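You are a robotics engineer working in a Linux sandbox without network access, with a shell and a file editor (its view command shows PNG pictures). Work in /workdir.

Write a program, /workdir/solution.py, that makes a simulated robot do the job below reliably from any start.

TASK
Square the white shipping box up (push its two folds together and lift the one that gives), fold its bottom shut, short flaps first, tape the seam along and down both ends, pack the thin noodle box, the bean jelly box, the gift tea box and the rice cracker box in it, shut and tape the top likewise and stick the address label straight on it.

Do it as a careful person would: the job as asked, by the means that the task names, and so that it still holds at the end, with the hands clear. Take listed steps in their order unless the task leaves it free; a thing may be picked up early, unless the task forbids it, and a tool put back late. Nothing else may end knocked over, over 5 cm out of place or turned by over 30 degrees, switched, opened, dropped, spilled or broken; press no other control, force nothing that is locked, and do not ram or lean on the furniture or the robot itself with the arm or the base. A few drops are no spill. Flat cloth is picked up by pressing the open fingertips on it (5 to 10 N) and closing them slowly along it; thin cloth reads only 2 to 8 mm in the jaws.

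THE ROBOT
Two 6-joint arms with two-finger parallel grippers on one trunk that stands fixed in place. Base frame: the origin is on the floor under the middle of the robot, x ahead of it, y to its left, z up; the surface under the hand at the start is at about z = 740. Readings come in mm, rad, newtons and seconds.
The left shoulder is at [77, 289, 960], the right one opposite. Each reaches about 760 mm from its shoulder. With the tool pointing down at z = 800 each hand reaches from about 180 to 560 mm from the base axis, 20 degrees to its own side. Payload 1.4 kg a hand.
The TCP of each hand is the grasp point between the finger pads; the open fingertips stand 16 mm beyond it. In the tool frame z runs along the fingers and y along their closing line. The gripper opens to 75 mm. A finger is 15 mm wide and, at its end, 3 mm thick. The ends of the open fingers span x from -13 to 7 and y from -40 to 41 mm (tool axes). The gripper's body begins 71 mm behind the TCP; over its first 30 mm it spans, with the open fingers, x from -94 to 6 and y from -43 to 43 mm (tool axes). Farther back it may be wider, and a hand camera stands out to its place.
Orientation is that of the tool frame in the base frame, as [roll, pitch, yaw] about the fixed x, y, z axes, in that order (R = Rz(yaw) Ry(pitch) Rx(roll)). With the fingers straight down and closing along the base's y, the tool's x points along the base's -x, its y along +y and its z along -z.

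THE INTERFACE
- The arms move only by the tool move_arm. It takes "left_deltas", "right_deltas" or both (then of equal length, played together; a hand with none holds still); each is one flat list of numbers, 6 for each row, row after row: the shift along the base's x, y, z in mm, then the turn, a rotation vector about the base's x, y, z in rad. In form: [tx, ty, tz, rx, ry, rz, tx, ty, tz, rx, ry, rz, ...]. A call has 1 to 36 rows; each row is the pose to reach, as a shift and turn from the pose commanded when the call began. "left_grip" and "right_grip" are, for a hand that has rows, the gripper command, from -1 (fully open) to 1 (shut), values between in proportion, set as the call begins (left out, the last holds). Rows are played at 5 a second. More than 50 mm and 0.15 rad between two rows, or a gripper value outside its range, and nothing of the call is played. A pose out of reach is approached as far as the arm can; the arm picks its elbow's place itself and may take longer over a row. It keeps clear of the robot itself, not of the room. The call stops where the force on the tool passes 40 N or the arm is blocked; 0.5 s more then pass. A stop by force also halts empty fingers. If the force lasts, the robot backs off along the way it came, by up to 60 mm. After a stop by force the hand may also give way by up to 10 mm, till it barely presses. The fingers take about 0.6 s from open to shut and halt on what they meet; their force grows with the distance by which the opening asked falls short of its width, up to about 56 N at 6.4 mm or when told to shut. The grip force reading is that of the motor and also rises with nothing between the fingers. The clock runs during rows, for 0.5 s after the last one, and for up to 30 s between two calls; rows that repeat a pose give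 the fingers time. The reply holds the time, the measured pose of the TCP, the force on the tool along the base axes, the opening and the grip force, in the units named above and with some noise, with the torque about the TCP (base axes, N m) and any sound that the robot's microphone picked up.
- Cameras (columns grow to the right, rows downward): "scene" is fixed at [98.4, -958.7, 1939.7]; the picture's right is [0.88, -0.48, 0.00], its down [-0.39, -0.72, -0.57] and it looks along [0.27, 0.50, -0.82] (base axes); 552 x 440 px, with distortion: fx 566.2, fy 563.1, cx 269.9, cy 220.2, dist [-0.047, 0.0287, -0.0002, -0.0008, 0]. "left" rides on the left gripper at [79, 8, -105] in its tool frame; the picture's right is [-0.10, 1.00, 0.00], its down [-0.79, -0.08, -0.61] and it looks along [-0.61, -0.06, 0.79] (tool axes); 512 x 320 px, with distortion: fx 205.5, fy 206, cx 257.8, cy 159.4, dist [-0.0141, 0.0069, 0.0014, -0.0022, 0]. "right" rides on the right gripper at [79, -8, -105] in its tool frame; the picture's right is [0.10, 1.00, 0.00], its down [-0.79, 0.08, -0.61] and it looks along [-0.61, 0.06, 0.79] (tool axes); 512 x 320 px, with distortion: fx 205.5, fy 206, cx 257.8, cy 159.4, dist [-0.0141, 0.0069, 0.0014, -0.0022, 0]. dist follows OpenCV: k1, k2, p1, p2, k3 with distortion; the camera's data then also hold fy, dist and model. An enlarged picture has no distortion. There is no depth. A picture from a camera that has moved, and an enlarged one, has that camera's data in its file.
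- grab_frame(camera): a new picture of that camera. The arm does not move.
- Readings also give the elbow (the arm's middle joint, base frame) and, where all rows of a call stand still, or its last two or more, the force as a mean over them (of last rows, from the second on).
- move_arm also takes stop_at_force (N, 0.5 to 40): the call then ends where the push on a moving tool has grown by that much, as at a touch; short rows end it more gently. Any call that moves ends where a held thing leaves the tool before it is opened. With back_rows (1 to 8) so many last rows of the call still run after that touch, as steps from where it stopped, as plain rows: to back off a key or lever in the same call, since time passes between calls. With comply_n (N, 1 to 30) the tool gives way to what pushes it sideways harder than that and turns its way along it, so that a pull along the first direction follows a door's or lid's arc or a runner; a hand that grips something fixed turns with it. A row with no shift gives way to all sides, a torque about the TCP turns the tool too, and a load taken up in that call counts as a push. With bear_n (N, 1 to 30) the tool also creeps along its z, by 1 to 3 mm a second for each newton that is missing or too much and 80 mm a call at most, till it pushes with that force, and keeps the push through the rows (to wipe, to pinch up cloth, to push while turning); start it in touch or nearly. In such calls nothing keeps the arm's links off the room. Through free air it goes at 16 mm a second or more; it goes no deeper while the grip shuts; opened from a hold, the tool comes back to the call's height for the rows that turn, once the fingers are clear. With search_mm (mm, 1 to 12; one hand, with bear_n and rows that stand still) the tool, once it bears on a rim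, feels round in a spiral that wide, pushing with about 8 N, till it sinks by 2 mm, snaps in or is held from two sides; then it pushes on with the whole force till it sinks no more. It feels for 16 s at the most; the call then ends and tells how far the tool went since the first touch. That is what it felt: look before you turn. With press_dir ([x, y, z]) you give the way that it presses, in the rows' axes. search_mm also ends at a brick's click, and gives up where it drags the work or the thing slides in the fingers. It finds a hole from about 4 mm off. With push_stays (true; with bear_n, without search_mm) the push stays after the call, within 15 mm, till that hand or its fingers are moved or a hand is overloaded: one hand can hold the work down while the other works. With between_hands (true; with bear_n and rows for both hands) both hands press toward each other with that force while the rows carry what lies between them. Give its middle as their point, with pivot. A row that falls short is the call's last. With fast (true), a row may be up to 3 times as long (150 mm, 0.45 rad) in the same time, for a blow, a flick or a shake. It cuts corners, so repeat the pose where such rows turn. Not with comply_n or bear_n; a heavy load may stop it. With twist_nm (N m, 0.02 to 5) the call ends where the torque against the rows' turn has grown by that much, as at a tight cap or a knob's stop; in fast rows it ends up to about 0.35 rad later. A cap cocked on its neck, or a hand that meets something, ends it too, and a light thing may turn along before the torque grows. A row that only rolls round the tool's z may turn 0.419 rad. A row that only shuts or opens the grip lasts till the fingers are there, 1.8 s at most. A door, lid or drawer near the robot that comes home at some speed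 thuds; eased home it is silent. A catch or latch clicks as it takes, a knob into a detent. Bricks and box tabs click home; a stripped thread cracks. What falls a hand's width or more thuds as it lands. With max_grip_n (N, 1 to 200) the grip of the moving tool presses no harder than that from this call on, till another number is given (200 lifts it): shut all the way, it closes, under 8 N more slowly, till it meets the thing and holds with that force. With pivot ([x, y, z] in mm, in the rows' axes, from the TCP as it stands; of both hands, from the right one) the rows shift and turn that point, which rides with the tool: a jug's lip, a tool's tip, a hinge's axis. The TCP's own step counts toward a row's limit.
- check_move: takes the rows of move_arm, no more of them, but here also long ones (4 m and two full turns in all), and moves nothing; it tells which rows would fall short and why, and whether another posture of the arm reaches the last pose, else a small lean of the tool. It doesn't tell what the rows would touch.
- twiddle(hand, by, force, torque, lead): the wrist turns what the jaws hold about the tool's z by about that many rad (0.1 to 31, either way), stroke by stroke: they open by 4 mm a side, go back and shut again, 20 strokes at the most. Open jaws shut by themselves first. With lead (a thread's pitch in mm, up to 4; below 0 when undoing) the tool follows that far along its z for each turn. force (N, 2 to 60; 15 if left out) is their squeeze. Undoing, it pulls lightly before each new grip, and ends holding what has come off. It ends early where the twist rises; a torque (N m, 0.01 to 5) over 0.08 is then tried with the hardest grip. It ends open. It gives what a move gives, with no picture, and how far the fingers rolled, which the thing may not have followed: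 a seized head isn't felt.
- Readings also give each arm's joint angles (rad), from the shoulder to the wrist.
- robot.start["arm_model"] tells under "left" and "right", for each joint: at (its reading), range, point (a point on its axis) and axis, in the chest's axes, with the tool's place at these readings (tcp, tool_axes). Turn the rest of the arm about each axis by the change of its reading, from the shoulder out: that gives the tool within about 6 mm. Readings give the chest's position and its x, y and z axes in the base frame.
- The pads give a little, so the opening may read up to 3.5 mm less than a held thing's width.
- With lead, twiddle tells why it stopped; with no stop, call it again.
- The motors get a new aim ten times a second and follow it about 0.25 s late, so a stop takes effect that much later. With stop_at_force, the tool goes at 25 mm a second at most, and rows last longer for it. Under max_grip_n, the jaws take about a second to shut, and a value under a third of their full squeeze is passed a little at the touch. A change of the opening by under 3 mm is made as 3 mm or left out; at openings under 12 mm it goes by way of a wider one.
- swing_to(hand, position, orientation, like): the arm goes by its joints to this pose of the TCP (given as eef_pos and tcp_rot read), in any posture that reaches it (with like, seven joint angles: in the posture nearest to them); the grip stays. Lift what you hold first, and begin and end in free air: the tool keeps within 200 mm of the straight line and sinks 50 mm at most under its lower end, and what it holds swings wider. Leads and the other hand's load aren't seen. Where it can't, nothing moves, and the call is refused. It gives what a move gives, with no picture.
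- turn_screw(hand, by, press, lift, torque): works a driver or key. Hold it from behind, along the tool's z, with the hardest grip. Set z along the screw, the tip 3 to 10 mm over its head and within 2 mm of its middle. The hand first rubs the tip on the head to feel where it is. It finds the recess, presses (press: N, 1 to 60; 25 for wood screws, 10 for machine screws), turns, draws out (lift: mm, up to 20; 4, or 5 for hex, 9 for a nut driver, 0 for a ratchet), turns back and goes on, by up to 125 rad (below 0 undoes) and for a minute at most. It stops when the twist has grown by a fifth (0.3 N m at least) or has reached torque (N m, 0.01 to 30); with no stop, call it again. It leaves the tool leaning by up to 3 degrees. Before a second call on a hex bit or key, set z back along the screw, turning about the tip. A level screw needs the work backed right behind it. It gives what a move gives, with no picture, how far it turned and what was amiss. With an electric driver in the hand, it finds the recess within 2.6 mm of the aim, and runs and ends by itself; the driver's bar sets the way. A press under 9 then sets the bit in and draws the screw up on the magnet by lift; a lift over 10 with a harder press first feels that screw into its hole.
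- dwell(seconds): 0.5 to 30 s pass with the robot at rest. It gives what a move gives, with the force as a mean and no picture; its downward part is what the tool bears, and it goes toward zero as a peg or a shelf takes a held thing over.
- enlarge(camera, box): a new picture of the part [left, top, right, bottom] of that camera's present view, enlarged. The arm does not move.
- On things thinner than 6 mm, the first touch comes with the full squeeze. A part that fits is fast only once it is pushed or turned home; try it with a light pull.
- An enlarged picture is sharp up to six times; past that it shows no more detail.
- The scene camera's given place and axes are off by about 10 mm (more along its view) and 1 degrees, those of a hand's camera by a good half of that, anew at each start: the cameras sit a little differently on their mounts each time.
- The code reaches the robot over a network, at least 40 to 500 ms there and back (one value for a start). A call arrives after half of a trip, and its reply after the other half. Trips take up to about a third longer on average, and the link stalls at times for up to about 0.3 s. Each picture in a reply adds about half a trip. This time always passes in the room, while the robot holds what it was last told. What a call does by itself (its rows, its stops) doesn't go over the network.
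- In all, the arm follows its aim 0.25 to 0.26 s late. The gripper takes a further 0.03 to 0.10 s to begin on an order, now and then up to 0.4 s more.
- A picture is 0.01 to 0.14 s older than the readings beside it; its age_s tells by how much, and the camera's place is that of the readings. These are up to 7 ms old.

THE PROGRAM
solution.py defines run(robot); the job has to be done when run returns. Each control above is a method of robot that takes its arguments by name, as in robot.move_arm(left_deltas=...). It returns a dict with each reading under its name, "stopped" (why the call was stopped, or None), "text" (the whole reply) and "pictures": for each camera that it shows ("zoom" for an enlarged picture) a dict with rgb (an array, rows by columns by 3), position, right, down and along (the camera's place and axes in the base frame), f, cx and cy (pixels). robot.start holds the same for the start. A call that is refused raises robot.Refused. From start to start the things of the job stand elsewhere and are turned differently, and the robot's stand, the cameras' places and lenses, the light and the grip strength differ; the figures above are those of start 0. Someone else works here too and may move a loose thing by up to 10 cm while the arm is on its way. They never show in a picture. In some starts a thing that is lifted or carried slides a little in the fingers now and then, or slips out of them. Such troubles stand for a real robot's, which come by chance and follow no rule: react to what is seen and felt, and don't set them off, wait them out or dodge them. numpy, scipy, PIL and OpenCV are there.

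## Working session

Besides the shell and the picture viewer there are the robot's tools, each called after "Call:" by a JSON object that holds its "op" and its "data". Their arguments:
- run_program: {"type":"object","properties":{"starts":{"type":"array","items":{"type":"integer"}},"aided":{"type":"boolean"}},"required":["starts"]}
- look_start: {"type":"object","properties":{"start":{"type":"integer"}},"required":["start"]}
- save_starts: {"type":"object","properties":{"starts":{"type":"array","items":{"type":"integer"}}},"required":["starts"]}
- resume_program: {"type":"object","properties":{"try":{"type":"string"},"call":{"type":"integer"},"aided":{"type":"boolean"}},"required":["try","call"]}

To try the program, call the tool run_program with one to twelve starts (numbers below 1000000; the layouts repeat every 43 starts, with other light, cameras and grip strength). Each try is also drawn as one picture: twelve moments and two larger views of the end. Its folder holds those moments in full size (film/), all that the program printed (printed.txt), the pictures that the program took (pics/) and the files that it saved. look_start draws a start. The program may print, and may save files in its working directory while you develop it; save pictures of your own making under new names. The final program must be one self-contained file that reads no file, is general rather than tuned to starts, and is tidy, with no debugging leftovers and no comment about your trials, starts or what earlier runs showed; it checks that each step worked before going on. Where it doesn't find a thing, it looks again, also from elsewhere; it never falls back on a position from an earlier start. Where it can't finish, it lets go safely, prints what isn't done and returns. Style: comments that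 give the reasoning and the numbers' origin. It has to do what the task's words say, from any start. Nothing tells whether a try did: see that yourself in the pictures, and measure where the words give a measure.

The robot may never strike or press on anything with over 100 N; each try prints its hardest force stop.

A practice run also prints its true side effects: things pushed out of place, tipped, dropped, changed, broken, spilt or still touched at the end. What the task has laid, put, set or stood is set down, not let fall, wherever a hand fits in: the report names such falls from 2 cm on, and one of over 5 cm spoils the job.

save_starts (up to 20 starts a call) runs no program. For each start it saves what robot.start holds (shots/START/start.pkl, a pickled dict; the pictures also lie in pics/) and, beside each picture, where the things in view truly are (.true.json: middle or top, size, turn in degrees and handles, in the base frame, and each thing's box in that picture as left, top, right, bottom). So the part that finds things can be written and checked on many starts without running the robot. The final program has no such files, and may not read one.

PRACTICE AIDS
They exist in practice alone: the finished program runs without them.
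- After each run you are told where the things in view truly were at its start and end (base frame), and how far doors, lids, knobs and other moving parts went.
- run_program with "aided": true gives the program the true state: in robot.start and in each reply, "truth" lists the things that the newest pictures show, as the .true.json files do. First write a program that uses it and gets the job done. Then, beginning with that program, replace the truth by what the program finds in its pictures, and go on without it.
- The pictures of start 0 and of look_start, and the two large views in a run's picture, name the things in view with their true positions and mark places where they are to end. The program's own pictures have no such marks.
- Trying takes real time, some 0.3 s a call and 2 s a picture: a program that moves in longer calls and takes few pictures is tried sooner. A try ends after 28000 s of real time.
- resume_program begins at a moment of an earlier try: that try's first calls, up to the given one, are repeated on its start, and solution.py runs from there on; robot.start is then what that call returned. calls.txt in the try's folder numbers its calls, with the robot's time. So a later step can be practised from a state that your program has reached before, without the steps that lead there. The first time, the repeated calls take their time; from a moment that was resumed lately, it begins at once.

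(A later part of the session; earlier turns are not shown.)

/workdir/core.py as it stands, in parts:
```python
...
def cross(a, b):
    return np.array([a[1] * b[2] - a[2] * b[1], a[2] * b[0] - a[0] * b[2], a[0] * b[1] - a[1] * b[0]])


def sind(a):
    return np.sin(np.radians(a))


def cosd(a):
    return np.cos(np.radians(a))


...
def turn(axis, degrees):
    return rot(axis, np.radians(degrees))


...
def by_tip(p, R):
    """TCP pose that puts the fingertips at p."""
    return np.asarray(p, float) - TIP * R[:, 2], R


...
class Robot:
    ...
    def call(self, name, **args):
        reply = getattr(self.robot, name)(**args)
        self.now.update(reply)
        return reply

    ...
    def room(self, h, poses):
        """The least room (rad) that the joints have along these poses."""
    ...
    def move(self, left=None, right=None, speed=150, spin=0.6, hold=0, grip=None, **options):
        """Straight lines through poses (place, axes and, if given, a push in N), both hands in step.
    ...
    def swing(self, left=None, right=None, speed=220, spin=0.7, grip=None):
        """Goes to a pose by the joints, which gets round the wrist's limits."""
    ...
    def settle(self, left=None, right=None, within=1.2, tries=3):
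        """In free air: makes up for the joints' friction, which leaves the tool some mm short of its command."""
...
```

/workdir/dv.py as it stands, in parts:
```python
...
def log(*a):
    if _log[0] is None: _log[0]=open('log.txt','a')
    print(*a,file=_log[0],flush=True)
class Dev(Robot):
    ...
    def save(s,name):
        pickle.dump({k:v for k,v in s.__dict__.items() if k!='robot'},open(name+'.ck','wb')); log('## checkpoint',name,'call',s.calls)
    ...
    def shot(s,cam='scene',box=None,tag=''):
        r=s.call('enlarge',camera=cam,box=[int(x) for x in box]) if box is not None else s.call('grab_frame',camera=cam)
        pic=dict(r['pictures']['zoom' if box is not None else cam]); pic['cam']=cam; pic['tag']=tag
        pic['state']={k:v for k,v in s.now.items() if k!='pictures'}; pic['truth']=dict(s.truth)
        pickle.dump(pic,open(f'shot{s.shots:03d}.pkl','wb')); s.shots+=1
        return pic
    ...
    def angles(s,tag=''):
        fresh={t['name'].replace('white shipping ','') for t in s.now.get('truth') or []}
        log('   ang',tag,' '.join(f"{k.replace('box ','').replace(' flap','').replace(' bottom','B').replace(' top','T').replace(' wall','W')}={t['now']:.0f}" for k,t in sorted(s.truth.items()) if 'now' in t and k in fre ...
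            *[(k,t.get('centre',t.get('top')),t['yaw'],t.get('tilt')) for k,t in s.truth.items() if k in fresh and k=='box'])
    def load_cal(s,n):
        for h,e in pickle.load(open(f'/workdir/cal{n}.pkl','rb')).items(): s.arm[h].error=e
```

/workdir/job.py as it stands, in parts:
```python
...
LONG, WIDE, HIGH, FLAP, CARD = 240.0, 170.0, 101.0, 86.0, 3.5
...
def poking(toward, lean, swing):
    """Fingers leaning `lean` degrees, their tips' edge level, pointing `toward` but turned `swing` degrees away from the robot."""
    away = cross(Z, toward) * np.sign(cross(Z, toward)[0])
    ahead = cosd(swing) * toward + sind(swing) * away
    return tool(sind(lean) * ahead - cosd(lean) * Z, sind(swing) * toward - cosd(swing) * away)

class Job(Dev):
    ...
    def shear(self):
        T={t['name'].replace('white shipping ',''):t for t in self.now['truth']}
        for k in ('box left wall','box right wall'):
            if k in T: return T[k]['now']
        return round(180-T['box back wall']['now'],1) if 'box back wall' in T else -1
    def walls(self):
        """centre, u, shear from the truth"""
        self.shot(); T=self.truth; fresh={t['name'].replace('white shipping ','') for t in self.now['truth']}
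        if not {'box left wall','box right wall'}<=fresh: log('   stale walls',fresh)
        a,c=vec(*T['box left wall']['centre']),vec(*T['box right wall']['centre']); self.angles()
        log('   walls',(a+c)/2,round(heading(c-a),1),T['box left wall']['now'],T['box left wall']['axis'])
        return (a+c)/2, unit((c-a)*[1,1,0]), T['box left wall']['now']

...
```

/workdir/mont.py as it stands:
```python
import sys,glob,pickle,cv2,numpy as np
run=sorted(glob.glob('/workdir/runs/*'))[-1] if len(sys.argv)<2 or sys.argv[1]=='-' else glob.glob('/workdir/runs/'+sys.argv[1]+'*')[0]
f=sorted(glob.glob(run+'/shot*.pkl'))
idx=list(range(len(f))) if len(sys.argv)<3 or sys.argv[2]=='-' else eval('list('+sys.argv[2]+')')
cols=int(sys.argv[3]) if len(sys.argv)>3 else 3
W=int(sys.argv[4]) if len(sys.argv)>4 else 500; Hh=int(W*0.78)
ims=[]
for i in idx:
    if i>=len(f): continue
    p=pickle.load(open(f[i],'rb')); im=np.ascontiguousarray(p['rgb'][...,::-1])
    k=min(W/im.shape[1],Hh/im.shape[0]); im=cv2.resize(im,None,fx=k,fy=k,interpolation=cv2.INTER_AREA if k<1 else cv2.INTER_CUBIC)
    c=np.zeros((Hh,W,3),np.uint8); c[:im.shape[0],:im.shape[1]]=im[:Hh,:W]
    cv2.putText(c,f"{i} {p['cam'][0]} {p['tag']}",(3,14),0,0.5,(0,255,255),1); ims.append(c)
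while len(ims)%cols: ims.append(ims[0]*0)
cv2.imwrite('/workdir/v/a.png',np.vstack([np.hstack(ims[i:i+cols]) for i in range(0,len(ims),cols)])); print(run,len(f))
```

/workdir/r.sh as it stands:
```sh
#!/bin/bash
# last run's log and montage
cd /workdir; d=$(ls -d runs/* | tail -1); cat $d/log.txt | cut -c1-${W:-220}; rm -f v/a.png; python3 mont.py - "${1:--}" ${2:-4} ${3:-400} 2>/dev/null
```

```bash
cd /workdir
cat > solution.py <<'E'
import sys; sys.path.insert(0,'/workdir')
from job import *
def run(robot):
    b=Job(robot,'/workdir/runs/033_start0/sq90.ck')
    u=turn(Z,-95.4)[:,0]; v=cross(Z,u); O=vec(375,-251,740)
    def fold(angle, off=0.0, push=0.0):
        steep = np.interp(angle, [2, 70, 90, 110], [1, 35, 60, 75]); out = cosd(steep) * u + sind(steep) * Z
        corner = O + (LONG / 2 + WIDE * cosd(angle) + 3) * u + (2.5 + WIDE * sind(angle)) * Z
        return (*by_tip(corner + off * out, poking(-u, 20, 0)), -push * out)
    b.move(right=[fold(a,push=7) for a in (105,120,134)],speed=60)
    b.call('dwell',seconds=14)
    b.move(right=[fold(a,push=p) for a,p in ((120,4),(105,2),(92,0))]+[fold(85,off=25)],speed=60)
    c,u,a=b.walls(); v=cross(Z,u); O=vec(*b.truth['box']['centre'][:2],740); b.save('squared')
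    side={'left':-1,'right':1}
    def at(h,z,off=0,push=0,up=0,th=90):
        R=poking(-side[h]*u,38,0 if h=='left' else 20)
        return (*by_tip(O-33*v+(z+up)*Z+(side[h]*(LONG/2+4+off)+z*cosd(th))*u,R),-side[h]*push*u)
    both=lambda **k: dict(left=at('left',35,**k),right=at('right',35,**k))
    b.swing(**{h:p[:2] for h,p in both(off=50,up=150,th=a).items()})
    b.move(**both(off=10,th=a)); b.settle(**{h:p[:2] for h,p in both(off=10,th=a).items()}); b.move(**both(off=-6,th=a),speed=30); b.move(**both(push=8))
    def rep(tag):
        b.shot(); t=b.truth['box']; log(tag,b.now['clock'],b.shear(),t['centre'],t['tilt'],b.tip('left'),b.tip('right'))
    rep('pinch')
    for up in (40,75,110,148):
        b.move(**both(push=8,up=up),speed=60); rep(up)
    b.call('dwell',seconds=2); rep('hang')
    b.move(**both(push=8,up=133),speed=30); rep('down')
    b.move(**both(up=133)); b.move(**both(up=133,off=30),speed=60); rep('free'); b.walls(); b.save('up')
E
```

```text
(no output)
```

Call:
{"op": "resume_program", "data": {"try": "033_start0", "call": 32, "aided": true}}

```text
start 0: the program ran to its end; ended at 99 s after 26 calls; force stops 0; side effects: none; picture: runs/035_start0/film.png
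truly, at the start (base frame, mm): white shipping box middle [407.0, -203.0, 742.0], turned -99.0 degrees; thin noodle box middle [559.0, 148.0, 754.0], turned -15.0 degrees; white shipping box inside top [363.0, -196.0, 828.0], turned -99.0 degrees; bean jelly box middle [393.0, -26.0, 755.0], turned -8.0 degrees; gift tea box middle [407.0, 55.0, 760.0], turned -1.0 degrees; rice cracker box middle [396.0, 154.0, 760.0], turned -90.0 degrees; address label middle [597.0, -10.0, 815.0], turned -67.0 degrees; white shipping box left bottom flap middle [324.0, -154.0, 749.0], turned to 0.0 degrees (shut 90.0, open 0.0); white shipping box front bottom flap middle [315.0, -188.0, 742.0], turned to 0.0 degrees (shut 90.0, open 0.0); white shipping box left wall middle [413.0, -168.0, 749.0], turned to 2.0 degrees (shut 90.0, open 0.0); white shipping box back bottom flap middle [287.0, -355.0, 752.0], turned to 0.0 degrees (shut 90.0, open 0.0); white shipping box back wall middle [380.0, -371.0, 752.0], turned to 178.0 degrees (shut 90.0, open 0.0); white shipping box left top flap middle [502.0, -183.0, 749.0], turned to 0.0 degrees (shut 90.0, open 0.0); white shipping box front top flap middle [500.0, -218.0, 742.0], turned to 0.0 degrees (shut 90.0, open 0.0); white shipping box right bottom flap middle [285.0, -391.0, 745.0], turned to -0.0 degrees (shut 90.0, open 0.0); white shipping box right wall middle [374.0, -405.0, 745.0], turned to 2.0 degrees (shut 90.0, open 0.0)
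truly, at the end (base frame, mm): white shipping box middle [304.0, -236.0, 876.0], turned -94.0 degrees; thin noodle box middle [559.0, 148.0, 754.0], turned -15.0 degrees; white shipping box inside top [390.0, -241.0, 921.0], turned -94.0 degrees; bean jelly box middle [393.0, -26.0, 755.0], turned -8.0 degrees; gift tea box middle [407.0, 55.0, 760.0], turned -1.0 degrees; rice cracker box middle [396.0, 154.0, 760.0], turned -90.0 degrees; address label middle [597.0, -10.0, 815.0], turned -67.0 degrees; white shipping box right wall middle [378.0, -384.0, 876.0], turned to 75.7 degrees (shut 90.0, open 0.0); white shipping box right bottom flap middle [378.0, -383.0, 966.0], turned to 0.0 degrees (shut 90.0, open 0.0); white shipping box left wall middle [395.0, -140.0, 876.0], turned to 75.7 degrees (shut 90.0, open 0.0); white shipping box left bottom flap middle [395.0, -140.0, 966.0], turned to -0.0 degrees (shut 90.0, open 0.0); white shipping box right top flap middle [378.0, -383.0, 787.0], turned to -0.0 degrees (shut 90.0, open 0.0); white shipping box left top flap middle [395.0, -141.0, 787.0], turned to 1.3 degrees (shut 90.0, open 0.0); white shipping box front bottom flap middle [304.0, -236.0, 970.0], turned to 0.1 degrees (shut 90.0, open 0.0); white shipping box back wall middle [469.0, -288.0, 876.0], turned to 104.3 degrees (shut 90.0, open 0.0); white shipping box back bottom flap middle [469.0, -288.0, 970.0], turned to -0.1 degrees (shut 90.0, open 0.0)
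truly, parts that move: white shipping box left bottom flap turns from 90 (shut) to 0 (open) degrees: 0 at the start, 0 to 0 on the way, -0 at the end; white shipping box front bottom flap turns from 90 (shut) to 0 (open) degrees: 0 at the start, 0 to 0.1 on the way, 0.1 at the end; white shipping box left wall turns from 90 (shut) to 0 (open) degrees: 2 at the start, 2 to 135 on the way, 75.7 at the end; white shipping box back bottom flap turns from 90 (shut) to 0 (open) degrees: 0 at the start, -0.1 to 0 on the way, -0.1 at the end; white shipping box back wall turns from 90 (shut) to 0 (open) degrees: 178 at the start, 45 to 178 on the way, 104.3 at the end; white shipping box left top flap turns from 90 (shut) to 0 (open) degrees: 0 at the start, 0 to 1.3 on the way, 1.3 at the end; white shipping box front top flap turns from 90 (shut) to 0 (open) degrees: 0 at the start, 0 to 0 on the way, 0 at the end; white shipping box right bottom flap turns from 90 (shut) to 0 (open) degrees: -0 at the start, -0 to -0 on the way, 0 at the end
```

```bash
cd /workdir && ./r.sh
```

```text
   ang  backB=0 backT=0 backW=86 leftB=0 leftT=1 leftW=94 rightB=-0 rightT=-0 rightW=94 ('box', [375.0, -251.0, 742.0], -95.0, 0)
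   walls [ 375.5 -246.   828.5] -95.4 93.5 [-1.0, 0.09, 0.0]
## checkpoint squared call 36
pinch 83.9 87.8 [376.0, -248.0, 743.0] 1 [ 355.  -124.6  776. ] [ 331.1 -370.1  775.2]
40 85.7 80.7 [367.0, -243.0, 772.0] 12 [ 352.6 -122.8  809.2] [ 328.4 -368.4  811.7]
75 87.4 79.5 [358.0, -242.0, 800.0] 24 [ 353.6 -123.2  844.1] [ 329.  -368.4  846.5]
110 89.0 78.2 [346.0, -241.0, 832.0] 40 [ 353.8 -124.7  879.8] [ 330.4 -369.1  883.2]
148 90.8 77.0 [303.0, -236.0, 885.0] 93 [ 353.5 -125.3  918.7] [ 330.4 -369.7  920. ]
hang 93.8 77.0 [303.0, -236.0, 885.0] 93 [ 353.8 -125.6  918.8] [ 330.4 -369.7  920. ]
down 95.5 75.7 [304.0, -235.0, 876.0] 90 [ 352.8 -124.5  911.6] [ 329.  -368.6  912.2]
free 98.6 75.7 [304.0, -236.0, 876.0] 90 [355.8 -94.9 904.7] [ 328.  -400.3  907.9]
   ang  backB=-0 backW=104 frontB=0 leftB=-0 leftT=1 leftW=76 rightB=0 rightT=-0 rightW=76 ('box', [304.0, -236.0, 876.0], -94.0, 90)
   walls [ 386.5 -262.   876. ] -94.0 75.7 [0.0, 0.0, 1.0]
## checkpoint up call 58
/workdir/runs/035_start0 10
```

```bash
cd /workdir
cat > solution.py <<'E'
import sys; sys.path.insert(0,'/workdir')
from job import *
def run(robot):
    b=Job(robot,'/workdir/runs/035_start0/up.ck')
    c=vec(386.5,-262,740); u=turn(Z,-94)[:,0]; v=cross(Z,u); th=75.7
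    n=sind(th)*u-cosd(th)*v
    def on(side,phi,R,r=66,off=0,push=0):
        inward=-side*n; d=sind(phi)*inward+cosd(phi)*Z; out=-cosd(phi)*inward+sind(phi)*Z
        return (*by_tip(c+side*120*u+184*Z+r*d+(5+off)*out,R),-push*out)
    RL=poking(u,50,10); RR=poking(-u,30,0)
    print(b.room('left',[on(-1,p,RL,off=o) for p,o in ((0,30),(0,0),(90,0))]),b.room('right',[on(1,p,RR,off=o) for p,o in ((0,30),(0,0),(90,0))]))
    b.move(left=on(-1,0,RL,off=30),right=on(1,0,RR,off=30))
    def rep(tag): b.shot(); b.angles(tag); b.rep('')
    b.move(left=[on(-1,p,RL) for p in (0,15,30,45)],right=[on(1,p,RR) for p in (0,15,30,45)],speed=50); rep('45')
    b.move(left=[on(-1,p,RL,push=1.5) for p in (60,75,88)],right=[on(1,p,RR,push=1.5) for p in (60,75,88)],speed=50); rep('88')
    b.move(left=[on(-1,p,RL) for p in (70,50,30)]+[on(-1,0,RL,off=90)],speed=70); rep('left off')
    RV=poking(-u,8,0)
    b.move(right=[on(1,p,R,push=2) for p,R in ((100,poking(-u,15,0)),(120,RV),(140,RV))],speed=50); rep('140')
    b.move(right=[on(1,p,RV) for p in (120,100,80,60)],speed=60); rep('back'); b.shot('right')
E
```

```text
(no output)
```

Call:
{"op": "resume_program", "data": {"try": "035_start0", "call": 58, "aided": true}}

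```text
start 0: the program crashed; ended at 99 s after 0 calls; force stops 0; side effects: none; picture: runs/036_start0/film.png
truly, at the start (base frame, mm): white shipping box middle [407.0, -203.0, 742.0], turned -99.0 degrees; thin noodle box middle [559.0, 148.0, 754.0], turned -15.0 degrees; white shipping box inside top [363.0, -196.0, 828.0], turned -99.0 degrees; bean jelly box middle [393.0, -26.0, 755.0], turned -8.0 degrees; gift tea box middle [407.0, 55.0, 760.0], turned -1.0 degrees; rice cracker box middle [396.0, 154.0, 760.0], turned -90.0 degrees; address label middle [597.0, -10.0, 815.0], turned -67.0 degrees; white shipping box left bottom flap middle [324.0, -154.0, 749.0], turned to 0.0 degrees (shut 90.0, open 0.0); white shipping box front bottom flap middle [315.0, -188.0, 742.0], turned to 0.0 degrees (shut 90.0, open 0.0); white shipping box left wall middle [413.0, -168.0, 749.0], turned to 2.0 degrees (shut 90.0, open 0.0); white shipping box back bottom flap middle [287.0, -355.0, 752.0], turned to 0.0 degrees (shut 90.0, open 0.0); white shipping box back wall middle [380.0, -371.0, 752.0], turned to 178.0 degrees (shut 90.0, open 0.0); white shipping box left top flap middle [502.0, -183.0, 749.0], turned to 0.0 degrees (shut 90.0, open 0.0); white shipping box front top flap middle [500.0, -218.0, 742.0], turned to 0.0 degrees (shut 90.0, open 0.0); white shipping box right bottom flap middle [285.0, -391.0, 745.0], turned to -0.0 degrees (shut 90.0, open 0.0); white shipping box right wall middle [374.0, -405.0, 745.0], turned to 2.0 degrees (shut 90.0, open 0.0)
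truly, at the end (base frame, mm): white shipping box middle [304.0, -236.0, 876.0], turned -94.0 degrees; thin noodle box middle [559.0, 148.0, 754.0], turned -15.0 degrees; white shipping box inside top [390.0, -241.0, 921.0], turned -94.0 degrees; bean jelly box middle [393.0, -26.0, 755.0], turned -8.0 degrees; gift tea box middle [407.0, 55.0, 760.0], turned -1.0 degrees; rice cracker box middle [396.0, 154.0, 760.0], turned -90.0 degrees; address label middle [597.0, -10.0, 815.0], turned -67.0 degrees; white shipping box right wall middle [378.0, -384.0, 876.0], turned to 75.7 degrees (shut 90.0, open 0.0); white shipping box right bottom flap middle [378.0, -383.0, 966.0], turned to 0.0 degrees (shut 90.0, open 0.0); white shipping box left wall middle [395.0, -140.0, 876.0], turned to 75.7 degrees (shut 90.0, open 0.0); white shipping box left bottom flap middle [395.0, -140.0, 966.0], turned to -0.0 degrees (shut 90.0, open 0.0); white shipping box right top flap middle [378.0, -383.0, 787.0], turned to -0.0 degrees (shut 90.0, open 0.0); white shipping box left top flap middle [395.0, -141.0, 787.0], turned to 1.3 degrees (shut 90.0, open 0.0); white shipping box front bottom flap middle [304.0, -236.0, 970.0], turned to 0.1 degrees (shut 90.0, open 0.0); white shipping box back wall middle [469.0, -288.0, 876.0], turned to 104.3 degrees (shut 90.0, open 0.0); white shipping box back bottom flap middle [469.0, -288.0, 970.0], turned to -0.1 degrees (shut 90.0, open 0.0)
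truly, parts that move: white shipping box left bottom flap turns from 90 (shut) to 0 (open) degrees: 0 at the start, 0 to 0 on the way, -0 at the end; white shipping box front bottom flap turns from 90 (shut) to 0 (open) degrees: 0 at the start, 0 to 0.1 on the way, 0.1 at the end; white shipping box left wall turns from 90 (shut) to 0 (open) degrees: 2 at the start, 2 to 135 on the way, 75.7 at the end; white shipping box back bottom flap turns from 90 (shut) to 0 (open) degrees: 0 at the start, -0.1 to 0 on the way, -0.1 at the end; white shipping box back wall turns from 90 (shut) to 0 (open) degrees: 178 at the start, 45 to 178 on the way, 104.3 at the end; white shipping box left top flap turns from 90 (shut) to 0 (open) degrees: 0 at the start, 0 to 1.3 on the way, 1.3 at the end; white shipping box front top flap turns from 90 (shut) to 0 (open) degrees: 0 at the start, 0 to 0 on the way, 0 at the end; white shipping box right bottom flap turns from 90 (shut) to 0 (open) degrees: -0 at the start, -0 to -0 on the way, 0 at the end
0.9266278816478766 -0.19546792427920767
Traceback (most recent call last):
  File "solution.py", line 12, in run
    b.move(left=on(-1,0,RL,off=30),right=on(1,0,RR,off=30))
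    ~~~~~~^^^^^^^^^^^^^^^^^^^^^^^^^^^^^^^^^^^^^^^^^^^^^^^^^
  File "/workdir/core.py", line 295, in move
    q = self.reach(h, between(w[k], w[k + 1], s), tracks[h][-1][0])
  File "/workdir/core.py", line 255, in reach
    raise Trouble(f'the {h} hand cannot reach {np.round(pose[0])} ({room:.2f}, {np.round(q, 2).tolist()})')
core.Trouble: the right hand cannot reach [ 367. -423. 1004.] (-0.20, [-0.54, 0.59, 1.05, 1.73, 1.15, -0.52])
```

```bash
cd /workdir && ./r.sh - 3 520
```

```text
cat: runs/036_start0/log.txt: No such file or directory
```

```bash
cd /workdir && ls && wc -l core.py dv.py job.py solution.py
```

```text
__pycache__
cal0.pkl
cal1.pkl
cal7.pkl
calib.py
calib2.py
calib3.py
core.py
core_old.py
dev.py
dv.py
edge.py
gr2.py
gunreach.py
job.py
kin.py
layouts.py
mkcal.py
mont.py
off.py
pics
r.sh
reach.py
rect.py
runs
shots
solution.py
start0
t1.py
v
  330 core.py
   47 dv.py
  133 job.py
   19 solution.py
  529 total
```

```bash
cd /workdir && cat core.py
```

```text
import numpy as np
import cv2
from scipy.ndimage import gaussian_filter, map_coordinates
from scipy.optimize import least_squares
from scipy.spatial.transform import Rotation

HANDS = ('left', 'right')
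X, Y, Z = np.eye(3)
TABLE = 740.0
TIP = 16.0                      # the fingertips stand this far beyond the TCP


class Trouble(Exception):
    """A step did not work and cannot be mended."""


def vec(*a):
    return np.array(a, float)


def unit(v):
    v = np.asarray(v, float)
    return v / np.linalg.norm(v)


def cross(a, b):
    return np.array([a[1] * b[2] - a[2] * b[1], a[2] * b[0] - a[0] * b[2], a[0] * b[1] - a[1] * b[0]])


def sind(a):
    return np.sin(np.radians(a))


def cosd(a):
    return np.cos(np.radians(a))


def wrap(a, period=360.0):
    return (a + period / 2) % period - period / 2


def heading(v):
    return float(np.degrees(np.arctan2(v[1], v[0])))


def rot(axis, angle):
    """Rotation matrix about a unit axis, angle in rad."""
    x, y, z = axis
    c, s = np.cos(angle), np.sin(angle)
    k = 1 - c
    return np.array([[c + x * x * k, x * y * k - z * s, x * z * k + y * s],
                     [y * x * k + z * s, c + y * y * k, y * z * k - x * s],
                     [z * x * k - y * s, z * y * k + x * s, c + z * z * k]])


def turn(axis, degrees):
    return rot(axis, np.radians(degrees))


def expm(v):
    n = np.linalg.norm(v)
    return np.eye(3) if n < 1e-12 else rot(np.asarray(v) / n, n)


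def logm(R):
    v = vec(R[2, 1] - R[1, 2], R[0, 2] - R[2, 0], R[1, 0] - R[0, 1]) / 2
    s, c = np.linalg.norm(v), (np.trace(R) - 1) / 2
    if c < -0.9:
        return Rotation.from_matrix(R).as_rotvec()
    return v if s < 1e-9 else v * np.arctan2(s, c) / s


def tool(z, x=None, y=None):
    """Tool orientation with the fingers along z and its x (or y) as near to the given one as can be."""
    z = unit(z)
    x = cross(y, z) if x is None else np.asarray(x, float)
    x = unit(x - z * (x @ z))
    return np.c_[x, cross(z, x), z]


def by_tip(p, R):
    """TCP pose that puts the fingertips at p."""
    return np.asarray(p, float) - TIP * R[:, 2], R


def between(a, b, s):
    return a[0] + (b[0] - a[0]) * s, expm(s * logm(b[1] @ a[1].T)) @ a[1]


# ---------------------------------------------------------------- the arms

class Arm:
    """Kinematics of one arm: as the motors read it, and as it truly stands."""
    JOINTS = [0, 1, 3, 4, 5, 6]                         # the third reading is a fixed dummy
    MASS = (1.24, 0.85, 0.46, 0.35, 0.7)                # kg, upper arm to gripper: rough, they only scale the sag
    SAG = np.radians([0, 0.045, 0.03, 0.42, 0.7, 0])    # rad per N m of gravity, measured with the hand cameras

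    STIFF = vec(80, 80, 80, 12, 12, 12)                 # N m per rad by which a joint lags its command

    def __init__(self, model, chest):
        self.at = np.array(model['at'])[self.JOINTS]
        self.range = np.array(model['range'])[self.JOINTS]
        self.point = np.array(model['point'])[self.JOINTS] + chest
        self.axis = np.array([unit(a) for a in np.array(model['axis'])[self.JOINTS]])
        self.tcp = np.array(model['tcp']) + chest
        self.axes = Rotation.from_matrix(np.array(model['tool_axes']).T).as_matrix()
        self.base = self.point[0]
        # Joint zeros (6, rad), tilt (2, rad) and shift (3, mm) of the foot, shift (3, mm) and turn (3, rad) of the camera.
        self.error = np.zeros(17)
        self.load = (0.0, np.zeros(3))                  # weight (N) and centre (tool axes) of what the hand holds
        self.works_at = TIP * Z                         # the point (tool axes) with which the hand pushes

    def chain(self, q):
        """TCP, tool axes, and each joint's point and axis for these joint angles."""
        R, t, points, axes = np.eye(3), np.zeros(3), [], []
        for p, a, d in zip(self.point, self.axis, q - self.at):
            points.append(R @ p + t)
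            axes.append(R @ a)
            step = rot(a, d)
            t = t + R @ (p - step @ p)
            R = R @ step
        return R @ self.tcp + t, R @ self.axes, np.array(points), np.array(axes)

    def sag(self, q):
        p, R, points, axes = self.chain(q)
        centres = np.vstack([(points[1:5] + points[2:6]) / 2, p + R @ vec(-40, 0, -100)])
        out = np.zeros(6)
        for i in range(1, 5):
            moment = (centres[i - 1:] - points[i]).T @ self.MASS[i - 1:]
            moment += (p + R @ self.load[1] - points[i]) * self.load[0] / 9.81
            out[i] = self.SAG[i] * (axes[i] @ cross(moment, -Z)) * 9.81e-3
        return out

    def command(self, q, push):
        """The pose to command so that the soft joints stand at q while they bear the load and push with this force."""
        p, R, points, axes = self.chain(q)
        torque = (np.cross(axes, p + R @ self.works_at - points) @ push
                  + np.cross(axes, p + R @ self.load[1] - points) @ Z * self.load[0]) / 1000
        return self.chain(np.clip(q + torque / self.STIFF, self.range[:, 0] + 0.004, self.range[:, 1] - 0.004))[:2]

    def foot(self, error):
        R = expm(vec(error[6], error[7], 0))
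        return self.base - R @ self.base + error[8:11], R

    def true_pose(self, q, error=None, sag=None):
        error = self.error if error is None else error
        p, R = self.chain(q + error[:6] + (self.sag(q) if sag is None else sag))[:2]
        t, F = self.foot(error)
        return F @ p + t, F @ R

    def solve(self, pose, q, steps=40):
        """Joint angles for a pose as the motors would read it, and by how much they miss it (mm)."""
        q = np.array(q, float)
        for _ in range(steps):
            p, R, points, axes = self.chain(q)
            miss = np.r_[pose[0] - p, 200 * logm(pose[1] @ R.T)]        # a rad counts as 200 mm, the hand's length
            if miss @ miss < 0.01:
                break
            J = np.vstack([np.cross(axes, p - points).T, 200 * axes.T])
            step = np.linalg.solve(J.T @ J + 30 * np.eye(6), J.T @ miss)
            step *= min(1.0, 0.5 / np.abs(step).max())
            new = np.clip(q + step, self.range[:, 0] - 0.3, self.range[:, 1] + 0.3)
            if np.abs(new - q).max() < 1e-4:
                break
            q = new
        return q, float(np.linalg.norm(miss))

    def readings_for(self, pose, q):
        """Joint readings at which the tool truly has this pose, and the room left (rad; below 0: out of reach)."""
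        t, F = self.foot(self.error)
        true, miss = self.solve((F.T @ (pose[0] - t), F.T @ pose[1]), q + self.error[:6])
        q = true - self.error[:6] - self.sag(true)
        room = min((q - self.range[:, 0]).min(), (self.range[:, 1] - q).min())
        return q, room if miss < 1 else min(room, -miss / 200)

    def posture(self, pose):
        """As readings_for, starting from an elbow-up posture that faces the pose."""
        wrist = pose[0] + pose[1] @ vec(-44, 0, -166)
        swing = np.radians(heading(wrist - self.base)) * self.axis[0, 2]
        return self.readings_for(pose, vec(swing, 0.5, 1.3, 0.7, 1.57, 0))


class Robot:
    """Moves the hands in true coordinates, and keeps track of what they were told."""

    def __init__(self, robot):
        self.robot = robot
        self.now = dict(robot.start)
        self.arm = {h: Arm(robot.start['arm_model'][h], np.array(robot.start['chest position'])) for h in HANDS}
        self.aim = {h: self.joints(h) for h in HANDS}            # commanded joint angles
        self.told = {h: self.read_pose(h) for h in HANDS}        # commanded pose, in the motors' terms
        self.push = {h: np.zeros(3) for h in HANDS}              # commanded push
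        self.scene_error = np.zeros(6)

    def call(self, name, **args):
        reply = getattr(self.robot, name)(**args)
        self.now.update(reply)
        return reply

    def joints(self, h):
        return np.array(self.now[h + '_joint angles'])[Arm.JOINTS]

    def read_pose(self, h):
        return np.array(self.now[h + '_eef_pos']), Rotation.from_euler('xyz', self.now[h + '_tcp_rot']).as_matrix()

    def pose(self, h):
        """Where the TCP truly is."""
        return self.arm[h].true_pose(self.joints(h))

    def goal(self, h):
        """Where the TCP would truly be if it followed its command."""
        return self.arm[h].true_pose(self.aim[h])

    def tip(self, h):
        p, R = self.pose(h)
        return p + TIP * R[:, 2]

    def gap(self, h):
        return self.now[h + '_finger_gap']

    def force(self, h):
        return np.array(self.now[h + '_ft_force'])

    def play(self, tracks, grip=None, **options):
        """Plays rows of (joint readings, push). Returns why it stopped, or None."""
        poses = {h: [self.told[h]] for h in tracks}
        for k in range(max(len(t) for t in tracks.values())):
            step = {h: (poses[h][-1], self.arm[h].command(*t[min(k, len(t) - 1)])) for h, t in tracks.items()}
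            parts = 1 + int(max(max(np.linalg.norm(a[0] - b[0]) / 48, np.linalg.norm(logm(a[1] @ b[1].T)) / 0.145)
                                for a, b in step.values()))         # a row may be 50 mm and 0.15 rad long
            for h, (a, b) in step.items():
                poses[h] += [between(a, b, (i + 1) / parts) for i in range(parts)]
        for first in range(1, len(next(iter(poses.values()))), 36):
            args = dict(options)
            for h in poses:
                p0, R0 = self.told[h]
                rows = poses[h][first:first + 36]
                args[h + '_deltas'] = [float(x) for p, R in rows for x in np.r_[p - p0, logm(R @ R0.T)]]
                self.told[h] = rows[-1]
                if grip and h in grip and first == 1:
                    args[h + '_grip'] = float(grip[h])
            reply = self.call('move_arm', **args)
            short = [line for line in reply['text'].split('\n') if 'out of reach' in line]
            if reply['stopped'] or short:
                for h in poses:
                    self.aim[h], self.push[h], self.told[h] = self.joints(h), np.zeros(3), self.read_pose(h)
                return reply['stopped'] or short[0]
        for h, t in tracks.items():
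            self.aim[h], self.push[h] = t[-1]
        return None

    def reach(self, h, pose, q):
        q, room = self.arm[h].readings_for(pose, q)
        if room < -0.06:
            raise Trouble(f'the {h} hand cannot reach {np.round(pose[0])} ({room:.2f}, {np.round(q, 2).tolist()})')
        return np.clip(q, self.arm[h].range[:, 0] + 0.004, self.arm[h].range[:, 1] - 0.004)

    def room(self, h, poses):
        """The least room (rad) that the joints have along these poses."""
        q, least = self.arm[h].posture(poses[0])
        for pose in poses[1:]:
            if least < -0.3:
                break
            q, room = self.arm[h].readings_for(pose, q)
            least = min(least, room)
        return least

    def choose(self, h, way, options, enough=0.15):
        """The first of the options for which the poses way(*option) are well in reach, else the one nearest to it."""
        best = None
        for option in options:
            room = self.room(h, way(*option))
            if room >= enough:
                return option
            if best is None or room > best[0]:
                best = room, option
        return best[1]

    def move(self, left=None, right=None, speed=150, spin=0.6, hold=0, grip=None, **options):
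        """Straight lines through poses (place, axes and, if given, a push in N), both hands in step.

        speed is in mm/s and spin in rad/s; a push changes by 12 N a second at most."""
        ways = {h: w if isinstance(w, list) else [w] for h, w in zip(HANDS, (left, right)) if w is not None}
        legs = max(len(w) for w in ways.values())
        for h, w in ways.items():
            w = [(*pose, np.zeros(3))[:3] for pose in w]
            ways[h] = [(*self.goal(h), self.push[h])] + w + [w[-1]] * (legs - len(w))
        tracks = {h: [(self.aim[h], self.push[h])] for h in ways}
        for k in range(legs):
            time = max(max(np.linalg.norm(w[k + 1][0] - w[k][0]) / speed + np.linalg.norm(w[k + 1][2] - w[k][2]) / 12,
                           np.linalg.norm(logm(w[k + 1][1] @ w[k][1].T)) / spin) for w in ways.values())
            n = max(1, int(np.ceil(time * 5 - 0.05)))               # five rows a second
            for h, w in ways.items():
                for s in np.arange(1, n + 1) / n:
                    q = self.reach(h, between(w[k], w[k + 1], s), tracks[h][-1][0])
                    tracks[h].append((q, w[k][2] + (w[k + 1][2] - w[k][2]) * s))
        return self.play({h: t[1:] + t[-1:] * hold for h, t in tracks.items()}, grip, **options)

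    def swing(self, left=None, right=None, speed=220, spin=0.7, grip=None):
        """Goes to a pose by the joints, which gets round the wrist's limits."""
        tracks = {}
        for h, pose in zip(HANDS, (left, right)):
            if pose is None:
                continue
            arm, start, n = self.arm[h], self.aim[h], 4
            end, room = arm.posture(pose)
            if room < 0:
                raise Trouble(f'the {h} hand cannot reach {np.round(pose[0])} ({room:.2f}, {np.round(end, 2).tolist()})')
            while True:
                rows = [arm.chain(start + (end - start) * i / n)[:2] for i in range(n + 1)]
                load = 5 * max(max(np.linalg.norm(a[0] - b[0]) / speed, np.linalg.norm(logm(a[1] @ b[1].T)) / spin)
                               for a, b in zip(rows, rows[1:]))
                if load <= 1:
                    break
                n = int(n * load) + 1
            tracks[h] = [(start + (end - start) * (i + 1) / n, np.zeros(3)) for i in range(n)]
        return self.play(tracks, grip)

    def settle(self, left=None, right=None, within=1.2, tries=3):
        """In free air: makes up for the joints' friction, which leaves the tool some mm short of its command."""
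        want = {h: self.reach(h, p, self.aim[h]) for h, p in zip(HANDS, (left, right)) if p is not None}
        for _ in range(tries):
            tracks = {h: [(self.aim[h] + np.clip(q - self.joints(h), -0.03, 0.03), np.zeros(3))] for h, q in want.items()
                      if np.linalg.norm(self.arm[h].true_pose(q)[0] - self.pose(h)[0]) > within}
            if not tracks:
                break
            self.play(tracks)

    def grip(self, h, value, rows=4, **options):
        return self.play({h: [(self.aim[h], self.push[h])] * rows}, {h: value}, **options)
```

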